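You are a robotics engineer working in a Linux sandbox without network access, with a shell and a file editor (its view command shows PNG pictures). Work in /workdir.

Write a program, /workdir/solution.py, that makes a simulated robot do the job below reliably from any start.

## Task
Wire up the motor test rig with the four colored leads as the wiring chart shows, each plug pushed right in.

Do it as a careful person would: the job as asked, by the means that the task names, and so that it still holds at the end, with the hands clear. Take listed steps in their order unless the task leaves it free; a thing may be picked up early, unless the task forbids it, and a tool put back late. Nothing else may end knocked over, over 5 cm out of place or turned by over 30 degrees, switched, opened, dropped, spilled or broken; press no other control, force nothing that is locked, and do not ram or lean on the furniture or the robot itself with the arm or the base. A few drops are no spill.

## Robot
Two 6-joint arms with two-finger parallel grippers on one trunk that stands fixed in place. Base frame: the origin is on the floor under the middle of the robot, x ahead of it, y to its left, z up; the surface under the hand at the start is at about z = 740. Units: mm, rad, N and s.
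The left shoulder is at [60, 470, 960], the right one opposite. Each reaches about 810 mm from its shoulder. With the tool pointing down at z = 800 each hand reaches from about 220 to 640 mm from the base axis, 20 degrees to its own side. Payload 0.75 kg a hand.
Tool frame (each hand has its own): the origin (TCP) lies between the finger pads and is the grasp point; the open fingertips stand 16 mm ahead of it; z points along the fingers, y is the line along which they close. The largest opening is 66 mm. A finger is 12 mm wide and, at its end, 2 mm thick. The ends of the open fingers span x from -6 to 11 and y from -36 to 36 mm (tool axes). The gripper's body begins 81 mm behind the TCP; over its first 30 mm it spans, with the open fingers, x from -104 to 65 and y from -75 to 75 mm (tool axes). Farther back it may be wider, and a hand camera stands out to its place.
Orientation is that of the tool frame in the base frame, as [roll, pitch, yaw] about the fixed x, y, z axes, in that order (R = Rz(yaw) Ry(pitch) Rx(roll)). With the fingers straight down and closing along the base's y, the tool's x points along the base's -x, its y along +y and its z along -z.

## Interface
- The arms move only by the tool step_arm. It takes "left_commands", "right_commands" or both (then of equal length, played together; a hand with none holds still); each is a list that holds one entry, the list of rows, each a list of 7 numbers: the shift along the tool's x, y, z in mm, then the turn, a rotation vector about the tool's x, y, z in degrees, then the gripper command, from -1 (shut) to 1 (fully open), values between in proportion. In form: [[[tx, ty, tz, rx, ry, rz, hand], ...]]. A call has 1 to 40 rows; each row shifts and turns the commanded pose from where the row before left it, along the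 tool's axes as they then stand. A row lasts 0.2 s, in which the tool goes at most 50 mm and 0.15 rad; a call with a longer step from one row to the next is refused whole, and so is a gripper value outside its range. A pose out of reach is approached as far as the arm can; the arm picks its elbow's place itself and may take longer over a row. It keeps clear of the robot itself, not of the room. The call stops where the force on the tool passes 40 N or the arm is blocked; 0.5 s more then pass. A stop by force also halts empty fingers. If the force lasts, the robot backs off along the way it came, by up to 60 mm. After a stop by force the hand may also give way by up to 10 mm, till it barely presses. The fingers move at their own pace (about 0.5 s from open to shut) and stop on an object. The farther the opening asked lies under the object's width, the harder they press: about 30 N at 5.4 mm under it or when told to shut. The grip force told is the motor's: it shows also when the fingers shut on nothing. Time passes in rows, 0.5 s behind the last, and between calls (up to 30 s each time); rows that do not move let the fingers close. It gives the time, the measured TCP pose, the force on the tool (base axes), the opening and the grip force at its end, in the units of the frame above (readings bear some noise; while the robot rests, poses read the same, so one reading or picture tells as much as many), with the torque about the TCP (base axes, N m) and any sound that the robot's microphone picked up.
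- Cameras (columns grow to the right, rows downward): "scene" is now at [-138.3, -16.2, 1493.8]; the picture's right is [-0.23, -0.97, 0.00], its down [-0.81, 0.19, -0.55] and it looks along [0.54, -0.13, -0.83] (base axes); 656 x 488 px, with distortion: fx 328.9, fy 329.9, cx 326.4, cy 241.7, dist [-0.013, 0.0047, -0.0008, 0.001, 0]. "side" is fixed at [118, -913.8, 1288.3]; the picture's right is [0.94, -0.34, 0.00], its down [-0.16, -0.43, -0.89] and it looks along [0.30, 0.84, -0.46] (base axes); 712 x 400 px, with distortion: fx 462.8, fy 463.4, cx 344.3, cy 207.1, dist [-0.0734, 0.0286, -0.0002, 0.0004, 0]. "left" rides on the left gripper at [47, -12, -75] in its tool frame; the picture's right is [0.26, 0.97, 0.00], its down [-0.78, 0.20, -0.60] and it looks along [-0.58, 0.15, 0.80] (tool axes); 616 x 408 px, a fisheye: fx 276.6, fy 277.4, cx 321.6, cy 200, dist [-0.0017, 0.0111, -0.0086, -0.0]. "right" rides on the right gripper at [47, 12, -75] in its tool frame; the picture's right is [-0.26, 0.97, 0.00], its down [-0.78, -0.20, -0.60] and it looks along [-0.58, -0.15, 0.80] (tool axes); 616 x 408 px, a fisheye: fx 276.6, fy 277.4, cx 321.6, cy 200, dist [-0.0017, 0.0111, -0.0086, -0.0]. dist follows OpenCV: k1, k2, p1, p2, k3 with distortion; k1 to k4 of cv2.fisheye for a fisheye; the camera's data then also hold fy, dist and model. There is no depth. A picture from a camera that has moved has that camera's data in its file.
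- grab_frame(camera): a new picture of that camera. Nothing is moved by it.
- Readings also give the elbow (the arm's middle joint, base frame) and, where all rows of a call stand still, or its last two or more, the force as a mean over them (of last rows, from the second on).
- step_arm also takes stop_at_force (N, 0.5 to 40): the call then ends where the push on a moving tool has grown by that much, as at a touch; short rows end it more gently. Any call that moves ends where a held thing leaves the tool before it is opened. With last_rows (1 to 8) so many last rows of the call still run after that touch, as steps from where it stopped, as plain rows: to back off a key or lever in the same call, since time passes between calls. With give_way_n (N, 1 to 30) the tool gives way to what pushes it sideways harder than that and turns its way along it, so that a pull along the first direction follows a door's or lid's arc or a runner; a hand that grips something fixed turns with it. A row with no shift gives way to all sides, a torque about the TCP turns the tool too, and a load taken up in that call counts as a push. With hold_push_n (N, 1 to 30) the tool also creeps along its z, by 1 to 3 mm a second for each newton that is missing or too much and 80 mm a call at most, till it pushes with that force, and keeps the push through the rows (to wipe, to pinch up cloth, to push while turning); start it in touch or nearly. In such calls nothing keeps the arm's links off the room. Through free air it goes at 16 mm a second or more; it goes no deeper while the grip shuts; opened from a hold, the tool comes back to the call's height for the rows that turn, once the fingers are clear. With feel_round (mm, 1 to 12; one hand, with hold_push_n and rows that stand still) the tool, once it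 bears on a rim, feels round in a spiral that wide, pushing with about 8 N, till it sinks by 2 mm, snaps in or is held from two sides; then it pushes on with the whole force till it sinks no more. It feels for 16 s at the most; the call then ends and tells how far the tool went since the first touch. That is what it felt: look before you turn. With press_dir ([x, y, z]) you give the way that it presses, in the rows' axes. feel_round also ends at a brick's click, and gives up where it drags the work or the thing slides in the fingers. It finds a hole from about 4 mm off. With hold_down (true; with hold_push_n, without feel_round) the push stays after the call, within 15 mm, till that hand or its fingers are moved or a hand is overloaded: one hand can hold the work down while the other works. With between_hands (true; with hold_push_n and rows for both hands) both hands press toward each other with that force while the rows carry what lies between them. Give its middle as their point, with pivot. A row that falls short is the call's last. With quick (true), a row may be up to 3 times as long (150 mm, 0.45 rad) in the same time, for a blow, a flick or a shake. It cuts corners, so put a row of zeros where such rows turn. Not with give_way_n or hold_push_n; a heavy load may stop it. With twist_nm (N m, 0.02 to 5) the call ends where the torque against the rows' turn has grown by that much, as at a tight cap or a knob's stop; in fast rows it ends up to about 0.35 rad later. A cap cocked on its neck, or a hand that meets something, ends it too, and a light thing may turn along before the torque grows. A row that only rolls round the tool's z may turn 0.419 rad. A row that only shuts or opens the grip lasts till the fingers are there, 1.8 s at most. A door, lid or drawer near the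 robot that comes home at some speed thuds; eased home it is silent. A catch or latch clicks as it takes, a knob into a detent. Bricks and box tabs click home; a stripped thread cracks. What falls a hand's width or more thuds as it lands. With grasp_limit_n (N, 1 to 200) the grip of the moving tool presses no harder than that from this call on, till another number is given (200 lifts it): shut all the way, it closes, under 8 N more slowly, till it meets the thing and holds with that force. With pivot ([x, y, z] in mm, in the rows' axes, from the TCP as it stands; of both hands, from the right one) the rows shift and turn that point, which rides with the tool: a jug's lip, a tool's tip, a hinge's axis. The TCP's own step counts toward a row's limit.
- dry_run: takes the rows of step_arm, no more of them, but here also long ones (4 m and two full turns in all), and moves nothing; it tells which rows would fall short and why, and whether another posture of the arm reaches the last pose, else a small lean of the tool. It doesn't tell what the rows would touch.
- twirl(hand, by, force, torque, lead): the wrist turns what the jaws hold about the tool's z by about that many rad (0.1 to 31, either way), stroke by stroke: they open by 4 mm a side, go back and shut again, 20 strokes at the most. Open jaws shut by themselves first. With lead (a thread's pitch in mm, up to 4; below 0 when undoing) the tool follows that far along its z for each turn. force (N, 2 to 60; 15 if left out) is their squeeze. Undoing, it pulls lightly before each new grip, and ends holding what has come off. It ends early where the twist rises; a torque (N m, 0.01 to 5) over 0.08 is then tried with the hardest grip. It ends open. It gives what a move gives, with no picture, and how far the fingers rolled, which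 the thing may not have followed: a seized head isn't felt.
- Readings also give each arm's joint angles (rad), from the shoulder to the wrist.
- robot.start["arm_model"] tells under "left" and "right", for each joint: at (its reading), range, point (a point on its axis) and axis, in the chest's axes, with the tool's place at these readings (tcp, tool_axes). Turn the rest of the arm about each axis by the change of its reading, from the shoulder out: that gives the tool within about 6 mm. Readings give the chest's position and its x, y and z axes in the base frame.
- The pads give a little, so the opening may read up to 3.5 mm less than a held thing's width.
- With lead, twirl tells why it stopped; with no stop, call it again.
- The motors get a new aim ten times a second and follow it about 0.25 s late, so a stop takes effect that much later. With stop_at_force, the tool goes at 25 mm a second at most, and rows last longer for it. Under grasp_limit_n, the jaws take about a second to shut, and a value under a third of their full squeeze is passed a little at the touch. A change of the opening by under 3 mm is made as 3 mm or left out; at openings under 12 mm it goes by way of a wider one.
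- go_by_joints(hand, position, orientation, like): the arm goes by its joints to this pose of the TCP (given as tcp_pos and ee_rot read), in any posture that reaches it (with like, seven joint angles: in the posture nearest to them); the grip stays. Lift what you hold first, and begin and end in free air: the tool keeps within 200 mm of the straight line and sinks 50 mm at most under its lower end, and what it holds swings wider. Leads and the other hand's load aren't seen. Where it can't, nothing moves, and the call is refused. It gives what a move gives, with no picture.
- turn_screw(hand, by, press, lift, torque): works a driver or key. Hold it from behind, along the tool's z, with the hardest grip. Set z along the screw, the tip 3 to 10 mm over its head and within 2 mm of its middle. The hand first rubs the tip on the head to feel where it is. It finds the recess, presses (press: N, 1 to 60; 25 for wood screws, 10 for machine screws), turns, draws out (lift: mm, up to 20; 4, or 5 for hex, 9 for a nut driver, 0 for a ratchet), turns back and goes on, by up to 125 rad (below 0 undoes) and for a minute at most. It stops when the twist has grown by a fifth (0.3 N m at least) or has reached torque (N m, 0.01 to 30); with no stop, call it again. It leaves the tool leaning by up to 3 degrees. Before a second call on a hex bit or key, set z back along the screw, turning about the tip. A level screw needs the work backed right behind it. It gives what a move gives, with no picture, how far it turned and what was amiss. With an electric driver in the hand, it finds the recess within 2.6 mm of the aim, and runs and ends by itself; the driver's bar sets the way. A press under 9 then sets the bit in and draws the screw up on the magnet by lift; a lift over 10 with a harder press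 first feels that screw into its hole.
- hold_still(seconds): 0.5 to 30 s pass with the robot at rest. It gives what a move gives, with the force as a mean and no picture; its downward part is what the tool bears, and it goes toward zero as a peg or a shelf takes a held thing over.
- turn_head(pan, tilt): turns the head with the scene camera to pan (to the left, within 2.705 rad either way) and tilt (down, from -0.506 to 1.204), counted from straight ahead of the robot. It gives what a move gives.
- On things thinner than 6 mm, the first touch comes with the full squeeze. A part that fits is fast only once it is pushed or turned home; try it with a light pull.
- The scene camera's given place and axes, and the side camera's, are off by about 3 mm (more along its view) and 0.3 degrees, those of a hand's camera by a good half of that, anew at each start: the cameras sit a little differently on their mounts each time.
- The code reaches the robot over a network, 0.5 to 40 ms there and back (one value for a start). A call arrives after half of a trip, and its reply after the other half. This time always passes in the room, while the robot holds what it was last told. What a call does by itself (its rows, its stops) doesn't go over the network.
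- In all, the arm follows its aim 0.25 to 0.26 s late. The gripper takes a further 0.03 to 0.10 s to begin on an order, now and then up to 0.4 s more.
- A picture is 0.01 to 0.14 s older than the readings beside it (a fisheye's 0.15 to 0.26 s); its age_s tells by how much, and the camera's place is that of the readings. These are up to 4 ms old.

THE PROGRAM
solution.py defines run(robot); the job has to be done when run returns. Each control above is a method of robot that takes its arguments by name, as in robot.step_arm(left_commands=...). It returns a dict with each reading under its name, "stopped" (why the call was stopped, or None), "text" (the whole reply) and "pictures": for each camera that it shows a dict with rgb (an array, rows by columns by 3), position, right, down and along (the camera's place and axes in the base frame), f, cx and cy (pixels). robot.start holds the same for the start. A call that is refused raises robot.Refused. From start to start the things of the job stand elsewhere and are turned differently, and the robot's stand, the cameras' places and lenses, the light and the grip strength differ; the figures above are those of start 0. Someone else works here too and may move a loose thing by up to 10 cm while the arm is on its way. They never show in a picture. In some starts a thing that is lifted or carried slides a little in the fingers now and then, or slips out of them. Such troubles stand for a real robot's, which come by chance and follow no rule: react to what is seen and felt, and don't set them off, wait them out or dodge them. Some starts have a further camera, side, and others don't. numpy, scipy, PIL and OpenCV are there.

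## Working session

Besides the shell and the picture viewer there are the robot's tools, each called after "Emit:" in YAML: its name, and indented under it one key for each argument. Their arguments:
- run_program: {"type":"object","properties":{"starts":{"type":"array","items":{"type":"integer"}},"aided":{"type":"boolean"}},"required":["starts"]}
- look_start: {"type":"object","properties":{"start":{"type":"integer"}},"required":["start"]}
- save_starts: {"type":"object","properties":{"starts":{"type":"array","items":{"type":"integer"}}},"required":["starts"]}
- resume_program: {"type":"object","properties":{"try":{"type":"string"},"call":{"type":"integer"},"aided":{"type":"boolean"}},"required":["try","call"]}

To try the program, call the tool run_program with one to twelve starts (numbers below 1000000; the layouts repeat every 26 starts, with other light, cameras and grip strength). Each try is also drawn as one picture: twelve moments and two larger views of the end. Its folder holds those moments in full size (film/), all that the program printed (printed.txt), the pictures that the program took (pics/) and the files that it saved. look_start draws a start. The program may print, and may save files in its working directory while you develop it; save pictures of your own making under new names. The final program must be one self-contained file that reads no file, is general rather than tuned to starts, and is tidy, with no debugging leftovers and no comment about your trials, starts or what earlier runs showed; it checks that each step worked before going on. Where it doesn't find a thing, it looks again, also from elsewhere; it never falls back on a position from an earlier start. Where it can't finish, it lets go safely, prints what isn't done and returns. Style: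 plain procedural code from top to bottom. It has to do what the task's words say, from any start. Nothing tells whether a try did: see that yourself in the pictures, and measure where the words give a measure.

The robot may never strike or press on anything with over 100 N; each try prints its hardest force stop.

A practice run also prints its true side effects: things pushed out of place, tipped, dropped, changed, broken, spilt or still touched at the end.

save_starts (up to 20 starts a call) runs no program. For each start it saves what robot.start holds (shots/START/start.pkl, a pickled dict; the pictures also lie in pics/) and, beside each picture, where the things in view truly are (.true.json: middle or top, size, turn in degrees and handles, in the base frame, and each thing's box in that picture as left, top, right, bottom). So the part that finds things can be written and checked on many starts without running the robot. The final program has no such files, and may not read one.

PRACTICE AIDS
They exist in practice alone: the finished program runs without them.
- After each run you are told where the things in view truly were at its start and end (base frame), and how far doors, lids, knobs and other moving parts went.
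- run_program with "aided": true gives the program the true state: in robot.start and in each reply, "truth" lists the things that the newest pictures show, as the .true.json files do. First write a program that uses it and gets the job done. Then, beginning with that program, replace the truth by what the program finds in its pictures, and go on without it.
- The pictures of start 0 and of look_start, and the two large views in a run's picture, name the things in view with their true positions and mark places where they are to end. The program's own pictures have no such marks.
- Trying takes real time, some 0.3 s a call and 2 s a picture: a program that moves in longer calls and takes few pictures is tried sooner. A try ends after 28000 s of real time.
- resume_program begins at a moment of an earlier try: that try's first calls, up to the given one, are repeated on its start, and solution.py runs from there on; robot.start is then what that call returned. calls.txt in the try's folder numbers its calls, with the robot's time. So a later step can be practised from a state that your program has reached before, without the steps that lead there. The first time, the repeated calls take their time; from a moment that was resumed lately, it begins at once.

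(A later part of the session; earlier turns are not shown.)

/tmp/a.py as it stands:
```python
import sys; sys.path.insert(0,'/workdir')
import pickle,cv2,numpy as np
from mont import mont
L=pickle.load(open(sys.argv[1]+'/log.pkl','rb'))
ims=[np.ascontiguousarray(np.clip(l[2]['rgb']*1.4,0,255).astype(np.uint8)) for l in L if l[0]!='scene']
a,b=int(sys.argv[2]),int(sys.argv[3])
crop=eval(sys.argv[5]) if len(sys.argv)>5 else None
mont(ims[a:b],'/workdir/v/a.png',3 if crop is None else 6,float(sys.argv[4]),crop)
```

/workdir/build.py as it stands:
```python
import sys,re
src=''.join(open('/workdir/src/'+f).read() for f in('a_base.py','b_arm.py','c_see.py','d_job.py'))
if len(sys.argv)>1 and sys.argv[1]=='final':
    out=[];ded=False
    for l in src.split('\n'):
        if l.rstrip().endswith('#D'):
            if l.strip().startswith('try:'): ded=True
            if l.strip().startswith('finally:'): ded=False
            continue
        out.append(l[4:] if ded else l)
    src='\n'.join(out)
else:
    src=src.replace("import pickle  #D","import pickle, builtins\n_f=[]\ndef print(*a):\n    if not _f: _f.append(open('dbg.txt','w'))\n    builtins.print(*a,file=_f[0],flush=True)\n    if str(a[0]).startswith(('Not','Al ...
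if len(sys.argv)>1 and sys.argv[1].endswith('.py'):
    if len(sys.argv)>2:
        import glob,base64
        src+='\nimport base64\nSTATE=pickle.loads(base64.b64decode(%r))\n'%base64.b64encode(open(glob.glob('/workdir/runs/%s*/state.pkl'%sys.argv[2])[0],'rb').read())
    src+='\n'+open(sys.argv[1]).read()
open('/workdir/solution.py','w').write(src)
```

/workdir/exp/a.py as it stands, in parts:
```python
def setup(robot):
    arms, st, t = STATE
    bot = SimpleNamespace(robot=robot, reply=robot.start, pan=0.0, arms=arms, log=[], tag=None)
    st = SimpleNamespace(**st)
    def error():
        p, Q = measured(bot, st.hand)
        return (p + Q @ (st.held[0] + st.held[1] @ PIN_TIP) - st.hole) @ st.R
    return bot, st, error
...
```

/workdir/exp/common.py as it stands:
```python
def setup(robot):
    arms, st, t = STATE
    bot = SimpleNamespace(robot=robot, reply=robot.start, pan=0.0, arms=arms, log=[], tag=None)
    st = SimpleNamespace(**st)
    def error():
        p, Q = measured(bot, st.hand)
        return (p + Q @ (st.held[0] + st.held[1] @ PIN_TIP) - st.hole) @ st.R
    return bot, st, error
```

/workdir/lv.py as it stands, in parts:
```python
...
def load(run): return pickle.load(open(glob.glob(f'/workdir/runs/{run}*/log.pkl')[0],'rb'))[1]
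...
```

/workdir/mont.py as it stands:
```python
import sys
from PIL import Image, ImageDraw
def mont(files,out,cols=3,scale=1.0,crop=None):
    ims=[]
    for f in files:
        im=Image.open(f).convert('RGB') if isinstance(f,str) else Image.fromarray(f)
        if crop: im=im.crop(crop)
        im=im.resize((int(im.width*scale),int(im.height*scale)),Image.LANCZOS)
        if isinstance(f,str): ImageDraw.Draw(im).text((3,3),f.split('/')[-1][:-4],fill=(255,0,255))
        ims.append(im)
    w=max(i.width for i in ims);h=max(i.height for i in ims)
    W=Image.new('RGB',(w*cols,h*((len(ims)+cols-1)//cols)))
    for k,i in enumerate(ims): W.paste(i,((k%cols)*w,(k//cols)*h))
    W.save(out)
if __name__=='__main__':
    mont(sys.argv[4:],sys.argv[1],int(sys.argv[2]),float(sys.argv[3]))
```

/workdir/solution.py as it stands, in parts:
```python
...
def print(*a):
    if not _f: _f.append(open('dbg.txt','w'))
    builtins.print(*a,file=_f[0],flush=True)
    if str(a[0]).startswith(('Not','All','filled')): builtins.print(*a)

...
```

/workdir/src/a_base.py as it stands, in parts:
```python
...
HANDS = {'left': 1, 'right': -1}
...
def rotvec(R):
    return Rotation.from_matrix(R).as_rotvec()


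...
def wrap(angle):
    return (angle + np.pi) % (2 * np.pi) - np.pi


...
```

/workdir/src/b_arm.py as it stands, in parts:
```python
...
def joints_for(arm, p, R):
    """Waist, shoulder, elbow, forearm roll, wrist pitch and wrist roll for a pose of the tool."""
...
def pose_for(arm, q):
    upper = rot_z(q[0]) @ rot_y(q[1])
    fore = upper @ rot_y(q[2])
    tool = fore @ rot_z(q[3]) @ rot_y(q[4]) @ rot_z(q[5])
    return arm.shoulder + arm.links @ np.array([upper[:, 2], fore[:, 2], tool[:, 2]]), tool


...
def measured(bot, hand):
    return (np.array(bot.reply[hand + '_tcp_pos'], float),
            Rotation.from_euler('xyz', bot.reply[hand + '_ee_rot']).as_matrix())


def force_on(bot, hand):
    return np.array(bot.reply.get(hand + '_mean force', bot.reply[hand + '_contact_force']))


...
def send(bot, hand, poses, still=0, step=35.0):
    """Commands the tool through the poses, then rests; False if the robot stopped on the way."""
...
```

```bash
cd /workdir && cat > /tmp/k.py <<'E'
import sys; sys.path.insert(0,'/workdir')
from lv import *
np.set_printoptions(precision=2)
arms,D=pickle.load(open('runs/023_start0/D.pkl','rb'))
def jac(arm,q):
    p,R=pose_for(arm,q); return np.array([np.r_[(pose_for(arm,q+d)[0]-p)/1000,rotvec(pose_for(arm,q+d)[1]@R.T)]*1e5 for d in np.eye(6)*1e-5]).T
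X=[];Y=[];H=[]
for h,c,m,F,M,qa in D:
    arm=arms[h]; q=joints_for(arm,*m); dq=wrap(joints_for(arm,*c)-q); X.append(dq); Y.append(-jac(arm,q).T@np.r_[F,M]); H.append(h)
X=np.array(X);Y=np.array(Y);H=np.array(H)
for h in HANDS:
  for j in range(6):
    a=np.polyfit(X[H==h,j],Y[H==h,j],1); print(h,j,a,'res %.3f'%np.std(np.polyval(a,X[H==h,j])-Y[H==h,j]),'range',X[H==h,j].min().round(3),X[H==h,j].max().round(3))
for x,y in list(zip(X[H=='right'],Y[H=='right']))[::3]: print((x*1000).round(),y)
E
python /tmp/k.py; python lv.py 023 1,2 s; cat runs/012_start0/printed.txt 2>/dev/null| tail -5; grep -l snap runs/01*/printed.txt
```

```text
left 0 [77.03 -0.2 ] res 0.253 range -0.003 0.004
left 1 [231.22   0.5 ] res 2.004 range -0.042 0.094
left 2 [316.86  -1.76] res 1.528 range -0.002 0.05
left 3 [31.67 -0.44] res 0.126 range 0.003 0.02
left 4 [168.45   2.  ] res 0.765 range -0.025 0.017
left 5 [0.56 0.03] res 0.024 range -0.015 0.002
right 0 [148.36   0.06] res 0.213 range -0.038 0.006
right 1 [15.97 -1.92] res 0.981 range -0.036 0.003
right 2 [368.35  -1.5 ] res 0.656 range -0.019 0.004
right 3 [66.76 -0.13] res 0.170 range -0.028 0.01
right 4 [233.59   0.74] res 0.455 range -0.019 0.001
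right 5 [5.63 0.01] res 0.024 range -0.007 0.011
[-3.  3. -5. -2. -8. -7.] [-0.12  0.16 -2.88 -0.35 -1.58 -0.06]
[-12.   1.  -6. -15. -17.   2.] [-1.58 -1.78 -5.14 -0.9  -2.23 -0.03]
[-19.  -1. -12. -17. -13.  -0.] [-2.73 -2.19 -6.15 -1.14 -2.59  0.03]
[-24.  -3. -13. -19. -14.  -2.] [-3.31 -1.96 -6.44 -1.36 -2.78 -0.04]
[-28.  -4. -14. -20. -14.  -3.] [-4.27 -1.58 -6.54 -1.53 -2.84 -0.02]
[-32.  -6. -16. -21. -15.  -5.] [-4.66 -2.3  -7.05 -1.68 -2.92 -0.04]
[-37.  -5. -18. -26. -18.  -3.] [-5.46 -3.03 -8.47 -1.95 -3.55  0.  ]
[-36.  -7. -19. -26. -15.   4.] [-5.45 -3.77 -8.29 -1.94 -3.34  0.05]
[  2. -30.   4.  10.   1.   2.] [-0.12 -0.58  1.4   0.13  1.23  0.01]
13 [11.3 -1.  -0.4] [-11.6  -4.1   4.7] [] [ -2.    5.7 -14.4] [  5.4  19.8  -7.5 -11.6 -16.4  10. ]
16 [13.5 -0.8 -0.6] [-16.2  -4.4   7.5] [] [ -1.3   6.5 -12.3] [  5.3  20.7  -9.2 -21.7 -27.2  20.4]
19 [13.8 -0.8 -1.1] [-25.4  -4.4  13. ] [] [ 0.6  2.4 -3.7] [  3.   25.6 -19.6 -16.1 -24.6  12.9]
22 [14.8 -0.6 -2.2] [-29.5  -5.3  13. ] [] [ -0.2   6.4 -11.7] [ -3.6  25.8 -20.6 -16.9 -32.2   4.4]
25 [16.4 -0.6 -3.4] [-31.2  -6.   12.8] [] [ -0.4   8.  -12.1] [ -5.   25.3 -22.8 -14.2 -34.1   0.5]
runs/013_start0/printed.txt
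runs/017_start0/printed.txt
```

```bash
cd /workdir && tail -22 runs/017_start0/printed.txt | cut -c1-220; echo; tail -12 runs/013_start0/printed.txt | cut -c1-400
```

```text
0 [0. 0. 0.] [ 7.6 -1.  -0.3] [-0.   0.3 -0.3] [-8.3 -2.8  1.6] []
12 [ 1.2 -0.2  0.2] [ 9.4 -1.1  0.1] [-0.   0.1 -0.2] [-8.3 -4.1  1.9] []
13 [ 2.7 -0.5  0.9] [10.6 -1.3 -0.1] [-0.   0.1 -0.1] [-8.7 -2.8  1.2] []
14 [ 4.3 -0.6  1. ] [11.7 -1.1 -0.3] [ 0.   0.2 -0.1] [-12.   -3.8   2.3] []
15 [ 5.5 -0.8  1.4] [12.3 -0.9 -0.1] [-0.   0.3 -0.1] [-13.9  -2.8   3.8] []
16 [ 6.3 -1.2  2.4] [12.4 -0.9 -0.2] [-0.   0.5 -0.1] [-13.8  -2.8   3.2] []
17 [ 7.3 -1.5  3.1] [12.5 -0.7 -0.1] [-0.   0.6  0. ] [-14.6  -3.    2.1] []
18 [ 8.6 -1.7  3.7] [12.9 -1.  -0.2] [-0.   0.7 -0.1] [-15.7  -3.4   3.3] []
19 [ 9.6 -1.9  4.5] [13.2 -1.  -0.2] [-0.1  0.9 -0. ] [-17.5  -3.    3.3] []
20 [10.4 -2.2  5.4] [13.2 -1.  -0.2] [-0.1  1.  -0.1] [-16.9  -3.2   3.1] []
21 [11.7 -2.5  5.9] [13.3 -0.7 -0.3] [-0.1  1.2  0.1] [-18.7  -3.    3.2] []
22 [12.8 -2.8  6.8] [13.5 -0.5 -0.3] [-0.1  1.3  0.1] [-20.   -2.6   3.2] []
23 [13.7 -2.9  7.6] [14.3 -0.5 -0.5] [-0.1  1.4  0.1] [-22.   -2.2   5. ] []
24 [14.5 -3.4  8.8] [14.3 -0.4 -0.5] [-0.2  1.7  0.2] [-21.9  -2.7   2.4] []
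25 [15.4 -3.6  9.5] [16.2 -0.4 -0.1] [-0.2  1.5  0.3] [-15.1  -1.4  -0.5] []
26 [17.9 -3.4  9.4] [18.3 -0.3 -0.4] [-0.1  1.7  0.1] [-21.9  -1.8   1.6] ['heard: snap']

0 [-1.8  0.4  0.2] [-5.9 -2.1  0.5] 49.4 None []
15 [13.5 -0.4 -2. ] [-3.1 -0.7  7.3] 53.6 stopped in row 5 (right hand): it sank and bears again, or is held from two sides; the commanded pose is now the measured one ['the right tool went since the first touch: [13.6, 0.3, 0.1]', 'stopped in row 5 (right hand): it sank and bears again, or is held from two sides; the commanded pose is now the measured one']
22 [19.2 -0.  -3.3] [-3.4 -1.7  7.5] 62.0 stopped in row 5 (right hand): it sank and bears again, or is held from two sides; the commanded pose is now the measured one ['the right tool went since the first touch: [6.2, 0.6, -0.5]', 'heard: snap', 'stopped in row 5 (right hand): it sank and bears again, or is held from two sides; the commanded pose is now the measured one']
```

View /workdir/v/a.png

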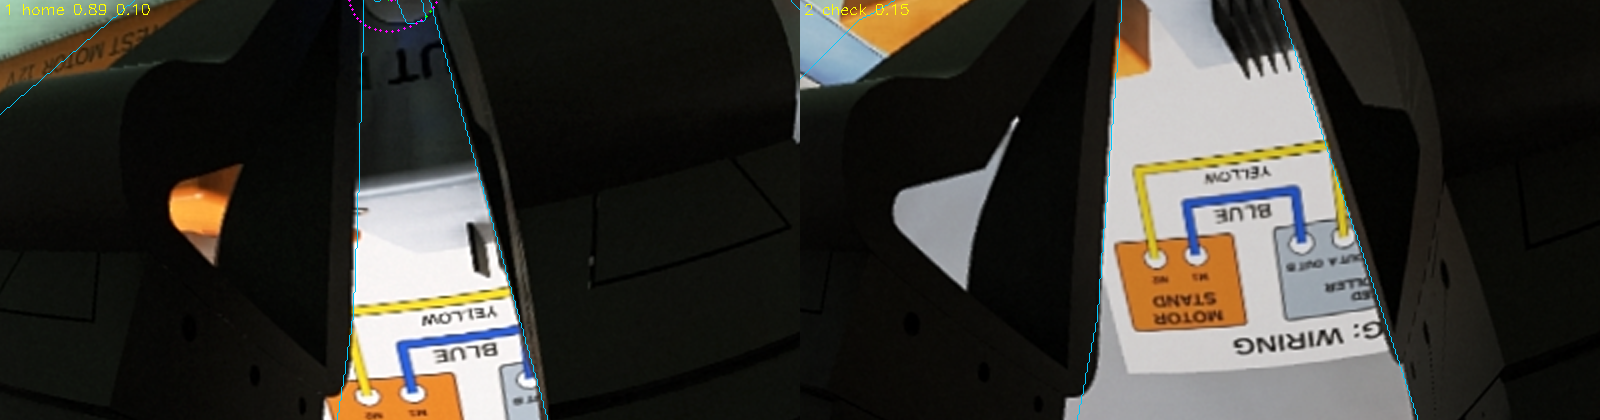

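```bash
cd /workdir && cat exp/common.py > exp/a.py; cat >> exp/a.py <<'E'
K = np.array([148, 230, 350, 65, 200, 10.])
def jac(arm, q):
    p = pose_for(arm, q)[0]
    return np.array([(pose_for(arm, q + d)[0] - p) * 100 for d in np.eye(6) * 1e-5])
def run(robot):
    bot, st, error = setup(robot); hand, R, rest = st.hand, st.R, st.rest; arm = bot.arms[hand]; rig = st.rig
    robot.grab_frame(camera='side')
    def show(*a):
        q = joints_for(arm, *measured(bot, hand))
        tr = [(t['centre'], t.get('yaw'), t.get('tilt')) for t in bot.reply.get('truth', []) if t['name'] == 'blue plug' and t['centre'][2] > 760 or 'speed' in t['name']]
        print(*a, error(), force_on(bot, hand) @ R - rest, 'dq', ((joints_for(arm, *arm.command) - q) * 1000).round(), 'moved', ((q - q0) * 1000), *tr, 'SNAP' * ('snap' in bot.reply['text']))
        return 'snap' in bot.reply['text']
    q0 = joints_for(arm, *measured(bot, hand))
    T = measured(bot, hand)[1]; way = joints_for(arm, measured(bot, hand)[0] + R[:, 0], T) - q0
    print('lead', arm.lead * 1000, 'way', way * 1000, 'tau', jac(arm, q0) @ R[:, 0] * 10)
    for push in (9, 12):
      for sh in (10, 10, 0, -10, -20, -28, -34, -40, -46, -30, -10, 10):
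        q = joints_for(arm, *measured(bot, hand)); tau = jac(arm, q) @ R[:, 0] * push
        aim = q + np.where(tau > 0, arm.lead[1], arm.lead[0]) + tau / K
        aim[1] = q[1] + sh / 1000; aim[5] = q0[5]
        send(bot, hand, [pose_for(arm, aim)], still=2)
        if show(push, sh): return
E
python build.py exp/a.py 019
```

```text
(no output)
```

Emit:
resume_program:
  try: "019_start0"
  call: 50
  aided: true

```text
start 0: the program ran to its end; ended at 83 s after 25 calls; force stops 0; side effects: rig blue lead a is still touched; picture: runs/024_start0/film.png
truly, at the start (base frame, mm): red lead middle [295.0, -43.0, 744.0]; red plug middle [400.0, 11.0, 745.0], turned -85.0 degrees; red plug middle [407.0, -79.0, 745.0], turned -85.0 degrees; black lead middle [343.0, -412.0, 743.0]; black plug middle [441.0, -349.0, 745.0], turned -80.0 degrees; black plug middle [458.0, -437.0, 745.0], turned -80.0 degrees; yellow lead middle [312.0, 26.0, 743.0]; yellow plug middle [426.0, 53.0, 745.0], turned -99.0 degrees; yellow plug middle [412.0, -36.0, 745.0], turned -99.0 degrees; blue lead middle [359.0, -179.0, 743.0]; blue plug middle [459.0, -117.0, 745.0], turned -81.0 degrees; blue plug middle [473.0, -206.0, 745.0], turned -81.0 degrees; bench supply middle [590.0, 99.0, 796.0], turned -89.0 degrees; speed controller middle [584.0, -95.0, 789.0], turned -90.0 degrees; motor stand middle [630.0, -294.0, 806.0], turned -84.0 degrees; distance sensor middle [468.0, 375.0, 763.0], turned -90.0 degrees
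truly, at the end (base frame, mm): red lead middle [295.0, -43.0, 744.0]; red plug middle [400.0, 11.0, 745.0], turned -85.0 degrees; red plug middle [407.0, -79.0, 745.0], turned -85.0 degrees; black lead middle [343.0, -412.0, 743.0]; black plug middle [441.0, -349.0, 745.0], turned -80.0 degrees; black plug middle [458.0, -437.0, 745.0], turned -80.0 degrees; yellow lead middle [312.0, 26.0, 743.0]; yellow plug middle [426.0, 53.0, 745.0], turned -99.0 degrees; yellow plug middle [412.0, -36.0, 745.0], turned -99.0 degrees; blue lead middle [423.0, -218.0, 755.0]; blue plug middle [552.0, -202.0, 781.0], turned -77.0 degrees; blue plug middle [495.0, -216.0, 745.0], turned -61.0 degrees; speed controller middle [611.0, -111.0, 789.0], turned -74.0 degrees; motor stand middle [630.0, -294.0, 806.0], turned -84.0 degrees; rover controller middle [339.0, 403.0, 749.0], turned -98.0 degrees; gear motor middle [338.0, 498.0, 751.0], turned -175.0 degrees
```

```bash
cd /workdir && cat runs/024*/dbg.txt | sed 's/\.0,/,/g; s/\.0\]/]/g; s/  */ /g' | cut -c1-220
```

```text
lead [[ -2.7 -24. -8. 1.4 -6.9 -1.9]
 [ 3. 9.2 5.8 3.9 1.9 2. ]] way [-1.4 2. -3.9 1.8 1.2 -3.3] tau [-2.9 -1.2 -2.9 -0.9 -0.9 0. ]
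9 10 [15.7 -0.6 -1.1] [-6.4 0.2 -0.3] dq [-15. 6. -11. -13. -6. 6.] moved [-4.7 4. -4.9 2.7 -4.9 -6. ] ([501, -167, 781], -90, 88) ([584, -95, 789], -90, 0) 
9 10 [16.7 -0. -1.2] [-10. -0.1 2.6] dq [-18. 8. -11. -20. -10. 14.] moved [ -7. 5.9 -9.4 12.1 -5.6 -13.7] ([502, -167, 781], -90, 88) ([584, -95, 789], -90, 0) 
9 0 [17. -0.2 -1.2] [-11.2 -0.7 1.9] dq [-20. -1. -12. -14. -14. 6.] moved [ -7.5 7.3 -13.1 16. -2.5 -5.9] ([502, -167, 781], -90, 88) ([584, -95, 789], -90, 0) 
9 -10 [18.7 -2.5 -0.8] [-7.6 -1.4 -5.9] dq [-14. -10. -14. -15. -11. 8.] moved [-13.5 7. -14.5 20.7 -2.4 -8.4] ([504, -168, 781], -90, 88) ([586, -96, 789], -89, 0) 
9 -20 [20.9 -4.7 -0.2] [-4.3 0.6 -8.3] dq [-14. -20. -14. -9. -10. 11.] moved [-19.3 7. -15.6 19.9 -3.7 -11.5] ([507, -170, 781], -90, 88) ([587, -96, 789], -88, 0) 
9 -28 [23.1 -6.8 0.5] [-3.6 1.5 -8.6] dq [-14. -28. -13. -12. -12. 17.] moved [-25.1 7.1 -17.9 21.5 -3.4 -16.9] ([509, -172, 782], -89, 88) ([588, -97, 789], -87, 0) 
9 -34 [25. -8.5 1.4] [ -3.1 1.1 -10.8] dq [-15. -34. -14. -9. -12. 21.] moved [-29.6 6.6 -19.8 20.9 -3. -21.1] ([511, -174, 782], -89, 87) ([589, -98, 790], -87, 1) 
9 -40 [27. -9.6 2.1] [ -1.4 3.4 -11. ] dq [-16. -41. -12. -10. -11. 26.] moved [-33.6 7.3 -23. 21.3 -3.1 -25.7] ([512, -175, 783], -89, 87) ([590, -99, 790], -86, 1) 
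9 -46 [ 28.8 -11.1 2.5] [ -1.7 3.6 -11.5] dq [-13. -46. -13. -21. -10. 43.] moved [-40.4 7.4 -25.5 31.9 -4.4 -43.1] ([514, -177, 783], -88, 87) ([591, -99, 790], -86, 1) 
9 -30 [ 31.4 -13.6 3.3] [-2. 2.3 -9.1] dq [-12. -29. -17. -9. -4. 38.] moved [-47.5 6.5 -24.2 31.2 -12.1 -38.1] ([517, -178, 784], -87, 87) ([593, -100, 790], -85, 1) 
9 -10 [ 33.7 -15.3 4.5] [-6.2 -0.2 -7. ] dq [-15. -11. -10. -11. -15. 29.] moved [-51.6 7.3 -30. 32.1 -8.5 -29.3] ([519, -180, 785], -87, 87) ([594, -101, 791], -84, 1) 
9 10 [ 33.7 -16.9 0.1] [-8. 0.4 -2.4] dq [-18. 1. -16. -3. -8. 22.] moved [-52.9 15.9 -29.5 25. -11.8 -22.2] ([519, -181, 781], -86, 88) ([593, -101, 789], -84, 0) 
12 10 [ 34.5 -16.6 -0.5] [-16.5 -3. 4.5] dq [-24. 7. -14. -14. -14. 23.] moved [-53.4 19.3 -33.6 25.7 -11.3 -23.5] ([519, -181, 780], -86, 89) ([593, -101, 789], -84, 0) 
12 10 [ 35.4 -16.7 -0.6] [-17. -3.2 5. ] dq [-24. 8. -15. -12. -14. 21.] moved [-54. 21.6 -37. 24.2 -10.4 -21.2] ([520, -181, 780], -87, 90) ([594, -101, 789], -83, 0) 
12 0 [ 36.9 -17.4 -0.6] [-13.5 -2.6 0. ] dq [-23. -2. -16. -9. -13. 27.] moved [-56. 23.5 -39.4 19.6 -10.6 -26.6] ([522, -182, 780], -86, 90) ([595, -101, 789], -83, 0) 
12 -10 [ 41.3 -21. 0.3] [-4.9 1. -6.9] dq [-14. -12. -14. -12. -10. 34.] moved [-66.3 25.2 -43.7 17.8 -14.2 -34.4] ([526, -185, 781], -85, 89) ([598, -103, 789], -82, 0) 
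12 -20 [ 44.5 -23.7 1.6] [-4.2 1.8 -8.3] dq [-19. -20. -16. -4. -11. 32.] moved [-72.1 25.7 -45.9 8.4 -16.3 -31.5] ([529, -187, 781], -84, 89) ([599, -104, 789], -81, 0) 
12 -28 [ 49.3 -26.5 3.5] [-3.4 1.5 -8.7] dq [-14. -29. -13. -12. -8. 41.] moved [-81.9 26.4 -51.2 7.3 -21.1 -40.7] ([534, -190, 783], -83, 89) ([602, -105, 790], -79, 1) 
12 -34 [ 53.5 -29.5 5.4] [-3.3 1.9 -9.5] dq [-14. -34. -15. -13. -7. 39.] moved [-91.4 26.1 -54.4 7.7 -27.5 -39. ] ([538, -192, 784], -81, 88) ([604, -106, 791], -78, 1) 
12 -40 [ 57.9 -32.2 7.7] [ -3.9 2. -10.7] dq [-13. -41. -8. -25. -15. 50.] moved [-101.6 26.8 -64.2 19.9 -25.8 -50. ] ([542, -195, 786], -80, 87) ([607, -107, 792], -77, 2) 
12 -46 [ 61. -34. 9.4] [ -2.4 3.4 -10.9] dq [-17. -46. -16. -13. -8. 44.] moved [-107.9 26.3 -66.9 20.3 -31.5 -44.4] ([545, -196, 787], -80, 87) ([609, -108, 792], -76, 3) 
12 -30 [ 65.2 -36.3 11.7] [-4.5 1.2 -9.3] dq [-15. -30. -14. -14. -7. 43.] moved [-116.5 26.1 -71.6 22.6 -37.7 -43.1] ([549, -198, 789], -79, 86) ([611, -109, 793], -75, 3) 
12 -10 [ 67.3 -37.8 12.5] [-6.6 0.4 -6.8] dq [-19. -10. -16. -11. -12. 45.] moved [-120.9 26.5 -74.2 22.1 -39.6 -44.6] ([551, -199, 789], -78, 86) ([612, -109, 793], -75, 4) 
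12 10 [ 68.5 -40.6 3.8] [-8. -0.7 -4.7] dq [-19. -11. -9. -9. -13. 38.] moved [-125.2 47.3 -83.3 19.5 -40.1 -37.6] ([552, -202, 781], -77, 88) ([611, -111, 789], -74, 0) 
```

```bash
cd /workdir && wc -l src/*.py && cat build.py && ls runs | tail -30
```

```text
  131 src/a_base.py
  177 src/b_arm.py
  389 src/c_see.py
  401 src/d_job.py
 1098 total
import sys,re
src=''.join(open('/workdir/src/'+f).read() for f in('a_base.py','b_arm.py','c_see.py','d_job.py'))
if len(sys.argv)>1 and sys.argv[1]=='final':
    out=[];ded=False
    for l in src.split('\n'):
        if l.rstrip().endswith('#D'):
            if l.strip().startswith('try:'): ded=True
            if l.strip().startswith('finally:'): ded=False
            continue
        out.append(l[4:] if ded else l)
    src='\n'.join(out)
else:
    src=src.replace("import pickle  #D","import pickle, builtins\n_f=[]\ndef print(*a):\n    if not _f: _f.append(open('dbg.txt','w'))\n    builtins.print(*a,file=_f[0],flush=True)\n    if str(a[0]).startswith(('Not','All','filled')): builtins.print(*a)")
if len(sys.argv)>1 and sys.argv[1].endswith('.py'):
    if len(sys.argv)>2:
        import glob,base64
        src+='\nimport base64\nSTATE=pickle.loads(base64.b64decode(%r))\n'%base64.b64encode(open(glob.glob('/workdir/runs/%s*/state.pkl'%sys.argv[2])[0],'rb').read())
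    src+='\n'+open(sys.argv[1]).read()
open('/workdir/solution.py','w').write(src)
005_start18
005_start19
005_start2
005_start21
005_start23
005_start3
005_start7
005_start9
006_start0
007_start13
007_start19
007_start2
007_start7
008_start19
009_start0
010_start0
011_start0
012_start0
013_start0
014_start0
015_start0
016_start0
017_start0
018_start0
019_start0
020_start0
021_start0
022_start0
023_start0
024_start0
```

```bash
cd /workdir && cat src/a_base.py src/b_arm.py
```

```text
"""Wires up the motor test rig as its wiring chart shows.

The head camera reads the chart and finds the three boxes and the loose plugs. Each plug is
taken by the hand that reaches it, or laid down for the other hand, aimed at its socket with
the hand's camera and pushed straight in till it snaps. Units: mm, rad and N.
"""
import itertools
from types import SimpleNamespace
import pickle  #D

import cv2
import numpy as np
from scipy.ndimage import gaussian_filter1d
from scipy.spatial.transform import Rotation
np.set_printoptions(precision=1, suppress=True, linewidth=200)  #D

TABLE = 740.0
UP = np.array([0, 0, 1.0])
HANDS = {'left': 1, 'right': -1}

# Weights of red, green and blue under which a thing is brighter than what surrounds it.
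BRIGHT = np.array([0.3, 0.5, 0.2])
PALE = np.array([0, 0.5, 0.5])
TINT = {'red': np.array([0.7, -0.7, 0]), 'blue': np.array([-0.6, 0, 0.6]),
        'yellow': np.array([0.6, 0, -0.6]), 'black': -BRIGHT}

# A box's frame lies at the foot of the middle of its face: x into the box, y left, z up.
# The sockets are listed from left to right, as on the chart: y, radius and tint of the disc.
BOXES = {
    'supply': dict(half=65, foot=-0.5, top=108.8, height=112,
                   sockets={'-': (22, 9.9, -BRIGHT), '+': (-22, 9.45, TINT['red'])}),
    'controller': dict(half=100, foot=1.0, top=82.2, height=98,
                       sockets={'IN+': (72, 9.45, TINT['red']), 'IN-': (28, 9.9, -BRIGHT),
                                'OUT A': (-28, 9.3, BRIGHT), 'OUT B': (-72, 9.3, BRIGHT)}),
    'motor': dict(half=65, foot=2.6, top=70.6, height=132,
                  sockets={'M1': (22, 9.4, PALE), 'M2': (-22, 9.4, PALE)}),
}
BOX_DEPTH = 130
SOCKET_HEIGHT = 40.0
SOCKETS = [(box, label) for box in BOXES for label in BOXES[box]['sockets']]

# A plug's frame lies in the middle of its square body, with x along the pin.
PLUG_HALF = 5.5
PLUG_FRONT = 15.0
PIN = 18.0
PIN_TIP = np.array([PLUG_FRONT + PIN, 0, -0.8])

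OPEN = 26.0      # opening of the fingers around a plug
HELD = 10.0      # opening read with a plug between the fingers
HOVER = 115.0    # distance from which a plug is first looked at
OVER_SOCKET = np.array([-50, 0, 125.0])   # place of the hand from which it sees a box's face


# ---------------------------------------------------------------- geometry

def rot(vector):
    return Rotation.from_rotvec(vector).as_matrix()


def rot_y(angle):
    c, s = np.cos(angle), np.sin(angle)
    return np.array([[c, 0, s], [0, 1, 0], [-s, 0, c]])


def rot_z(angle):
    c, s = np.cos(angle), np.sin(angle)
    return np.array([[c, -s, 0], [s, c, 0], [0, 0, 1]])


def rotvec(R):
    return Rotation.from_matrix(R).as_rotvec()


def heading_of(R):
    return np.arctan2(R[1, 0], R[0, 0])


def wrap(angle):
    return (angle + np.pi) % (2 * np.pi) - np.pi


def unit(v):
    return v / (np.linalg.norm(v, axis=-1, keepdims=True) + 1e-9)


def ramp(value, low, high):
    return np.clip((value - low) / (high - low), 0, 1)


def grid(xs, ys, zs):
    return np.array(list(itertools.product(xs, ys, zs)), float)


def tool_axes(heading, tilt, roll=0.0):
    """Fingers down, then tilted forward, rolled about the forward line and turned to heading."""
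    c, s = np.cos(roll), np.sin(roll)
    return rot_z(heading) @ np.array([[1, 0, 0], [0, c, -s], [0, s, c]]) @ rot_y(np.pi - tilt)


def tool_angles(R):
    heading, roll, pitch = Rotation.from_matrix(R @ rot_y(np.pi)).as_euler('ZXY')
    return np.array([heading, -pitch, roll])


def socket_offset(socket):
    return np.array([0, BOXES[socket[0]]['sockets'][socket[1]][0], SOCKET_HEIGHT])


def socket_pose(rig, socket):
    p, R = rig.boxes[socket[0]]
    return p + R @ socket_offset(socket), R


def finger_points(opening, side):
    """Points on the outline of one finger, in the tool's frame."""
    points = []
    for up in np.linspace(0, 96, 9):
        wide = min(5 + 0.38 * up, 27)
        inner, outer = opening / 2 + 0.11 * up, opening / 2 + min(2 + 0.5 * up, 30)
        points += [grid([2.5 - wide, 2.5, 2.5 + wide], [side * inner], [17 - up]),
                   grid([2.5 - 0.7 * wide, 2.5, 2.5 + 0.7 * wide], [side * outer], [17 - up])]
    return np.vstack(points)


HAND_POINTS = np.vstack([
    finger_points(OPEN, 1), finger_points(OPEN, -1),
    grid([-30, 30], np.linspace(-75, 75, 9), [-81]),
    grid(np.linspace(-115, -40, 5), [-22, 0, 22], [-85]),
    grid([45, 65], [-22, 0, 22], [-65])])
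HAND_AND_PLUG_POINTS = np.vstack([HAND_POINTS, grid([-34, -20, 25], [0], [12, 34])])


# ---------------------------------------------------------------- the arms

def make_arm(start, hand):
    model = start['arm_model'][hand]
    points = np.array(model['point'] + [model['tcp']]) @ np.array(start['chest axes'])
    shoulder, elbow, wrist, tcp = points[[1, 3, 5, 7]] + start['chest position']
    return SimpleNamespace(
        shoulder=shoulder, links=np.linalg.norm([elbow - shoulder, wrist - elbow, tcp - wrist], axis=1),
        # By how much each joint's command leads it once it moves backward or forward.
        lead=np.array([[-3, -24, -9, -5, -5, -6], [3, 14, 6, 5, 5, 6]]) * 1e-3,
        command=None, grip=1.0, parked=False)


def joints_for(arm, p, R):
    """Waist, shoulder, elbow, forearm roll, wrist pitch and wrist roll for a pose of the tool."""
    upper, fore, tool = arm.links
    w = p - tool * R[:, 2] - arm.shoulder
    waist = np.arctan2(w[1], w[0])
    elbow = np.arccos(np.clip((w @ w - upper ** 2 - fore ** 2) / (2 * upper * fore), -1, 1))
    shoulder = (np.arctan2(np.hypot(w[0], w[1]), w[2])
                - np.arctan2(fore * np.sin(elbow), upper + fore * np.cos(elbow)))
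    M = (rot_z(waist) @ rot_y(shoulder + elbow)).T @ R
    return np.array([waist, shoulder, elbow, np.arctan2(M[1, 2], M[0, 2]),
                     np.arccos(np.clip(M[2, 2], -1, 1)), np.arctan2(M[2, 1], -M[2, 0])])


def pose_for(arm, q):
    upper = rot_z(q[0]) @ rot_y(q[1])
    fore = upper @ rot_y(q[2])
    tool = fore @ rot_z(q[3]) @ rot_y(q[4]) @ rot_z(q[5])
    return arm.shoulder + arm.links @ np.array([upper[:, 2], fore[:, 2], tool[:, 2]]), tool


def leeway(arm, p, R):
    """How far a pose is from the arm's limits and its singular postures; below 0 it won't do."""
    q = joints_for(arm, p, R)
    reach = np.linalg.norm(p - arm.links[2] * R[:, 2] - arm.shoulder)
    return min((arm.links[0] + arm.links[1] - 14 - reach) / 100, (reach - 190) / 100,
               q[4] - 0.2, 2.0 - q[4], 1.6 - abs(q[3]), 2.9 - abs(q[5]))


def clearance(rig, p, R, points=HAND_POINTS):
    """Distance from the hand to the boxes, the supply's knob and the plugs that are in."""
    blocks = [(name, (0, -b['half'], -50), (BOX_DEPTH, b['half'], b['height']))
              for name, b in BOXES.items()]
    blocks.append(('supply', (-12, -52, 80), (0, -28, 104)))
    blocks += [(s[0], socket_offset(s) - (45, 6, 6), socket_offset(s) + (0, 6, 6)) for s in rig.filled]
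    placed = points @ R.T + p
    local = {name: (placed - at) @ axes for name, (at, axes) in rig.boxes.items()}
    least = np.inf
    for name, low, high in blocks:
        out = np.maximum(low - local[name], local[name] - high)
        inside = np.minimum(out.max(1), 0)
        least = min(least, (np.linalg.norm(np.maximum(out, 0), axis=1) + inside).min())
    return least


def measured(bot, hand):
    return (np.array(bot.reply[hand + '_tcp_pos'], float),
            Rotation.from_euler('xyz', bot.reply[hand + '_ee_rot']).as_matrix())


def force_on(bot, hand):
    return np.array(bot.reply.get(hand + '_mean force', bot.reply[hand + '_contact_force']))


def holds_plug(bot, hand):
    return bot.arms[hand].grip < -0.9 and bot.reply[hand + '_opening'] > HELD - 3


def send(bot, hand, poses, still=0, step=35.0):
    """Commands the tool through the poses, then rests; False if the robot stopped on the way."""
    arm = bot.arms[hand]
    arm.parked = False
    track = [arm.command]
    for p, R in poses:
        p0, R0 = track[-1]
        turn = rotvec(R0.T @ R)
        n = int(np.ceil(max(np.linalg.norm(p - p0) / step, np.linalg.norm(turn) / 0.13, 0.5)))
        track += [(p0 + (p - p0) * i / n, R0 @ rot(turn * i / n)) for i in range(1, n + 1)]
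    track += [track[-1]] * still
    for first in range(0, len(track) - 1, 40):
        part = track[first:first + 41]
        rows = [np.r_[(p - p0) @ R0, np.degrees(rotvec(R0.T @ R)), arm.grip].tolist()
                for (p0, R0), (p, R) in zip(part, part[1:])]
        bot.reply = bot.robot.step_arm(**{hand + '_commands': [rows]})
        arm.command = part[-1]
        extra = [l for l in bot.reply['text'].split('\n') if not l.startswith(('left', 'right', 'chest', 'head ', 't:', 'stops so'))]  #D
        if extra: print('   !', hand, round(bot.reply['t']), extra)  #D
        if bot.reply['stopped']:
            arm.command = measured(bot, hand)
            return False
    return True


def set_fingers(bot, hand, opening):
    bot.arms[hand].grip = opening / 33 - 1
    return send(bot, hand, [], still=4)


def nudge(bot, hand, p, R, free=True, still=0):
    """A short, exact move: each joint's command leads by what the joint's friction takes."""
    arm = bot.arms[hand]
    now, goal = joints_for(arm, *measured(bot, hand)), joints_for(arm, p, R)
    way = wrap(goal - now)
    lead = np.clip(wrap(joints_for(arm, *arm.command) - now), *arm.lead)
    aim = goal + np.where(way > 0.001, arm.lead[1], np.where(way < -0.001, arm.lead[0], lead))
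    done = send(bot, hand, [pose_for(arm, aim)], still, step=20)
    if done and free:
        lead = wrap(aim - joints_for(arm, *measured(bot, hand)))
        for j in np.flatnonzero(np.abs(way) > 0.002):
            edge = int(way[j] > 0)
            gain = 0.6 if j in (1, 2) else 0.3
            arm.lead[edge, j] += gain * np.clip(lead[j] - arm.lead[edge, j], -0.012, 0.012)
        arm.lead[1] = np.maximum(arm.lead[1], arm.lead[0])
    return done


def settle(bot, hand, p, R, within=1.5, tries=3):
    for _ in range(tries):
        if not nudge(bot, hand, p, R):
            return False
        if np.linalg.norm(measured(bot, hand)[0] - p) < within:
            break
    return True


def path_through(stations):
    """Close-set poses through stations given as x, y, z, heading, tilt and roll."""
    poses = []
    for a, b in zip(stations, stations[1:]):
        n = int(np.ceil(max(np.linalg.norm((b - a)[:3]) / 32, np.linalg.norm((b - a)[3:]) / 0.11) - 0.01))
        poses += [(s[:3], tool_axes(*s[3:])) for s in np.linspace(a, b, n + 1)[1:]]
    return poses


def travel(bot, rig, hand, p, R):
    """Goes to a pose in free air by the lowest way that keeps off the boxes and the arm's limits."""
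    arm = bot.arms[hand]
    points = HAND_AND_PLUG_POINTS if holds_plug(bot, hand) else HAND_POINTS

    def station(p, R):
        angles, waist = tool_angles(R), joints_for(arm, p, R)[0]
        return np.r_[p, waist + wrap(angles[0] - waist), angles[1:]]

    def margin(p, R):
        return min(leeway(arm, p, R) + 0.05, (clearance(rig, p, R, points) - 18) / 100)

    begin, end = station(*arm.command), station(p, R)
    enough = min(0, margin(*arm.command), margin(p, R)) - 0.01
    best = None
    for height, tilt in itertools.product((85, 130, 185, 240), (None, 0.15, 0.0, 0.4)):
        over = np.array([begin, end])
        over[:, 2] = np.maximum(over[:, 2], TABLE + height)
        middle = [] if tilt is None else [np.r_[np.mean(over, 0)[:4], tilt, 0]]
        poses = path_through([begin, over[0], *middle, over[1], end]) or [(p, R)]
        worst = min(margin(*pose) for pose in poses)
        if best is None or worst > best[0]:
            best = worst, poses
        if worst >= enough:
            break
    if best[0] < enough or height > 130 or tilt is not None: print('   path', hand, round(best[0], 2), round(enough, 2), height, tilt)  #D
    return send(bot, hand, best[1])


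def park(bot, rig, hand):
    """Takes the hand out of the head camera's view and out of the other hand's way."""
    arm = bot.arms[hand]
    if arm.parked:
        return
    pose = np.array([290, 430 * HANDS[hand], 1000.0]), tool_axes(0, 0.1)
    if rig.boxes:
        arm.parked = travel(bot, rig, hand, *pose)
    else:
        arm.parked = send(bot, hand, [pose], step=45)
```

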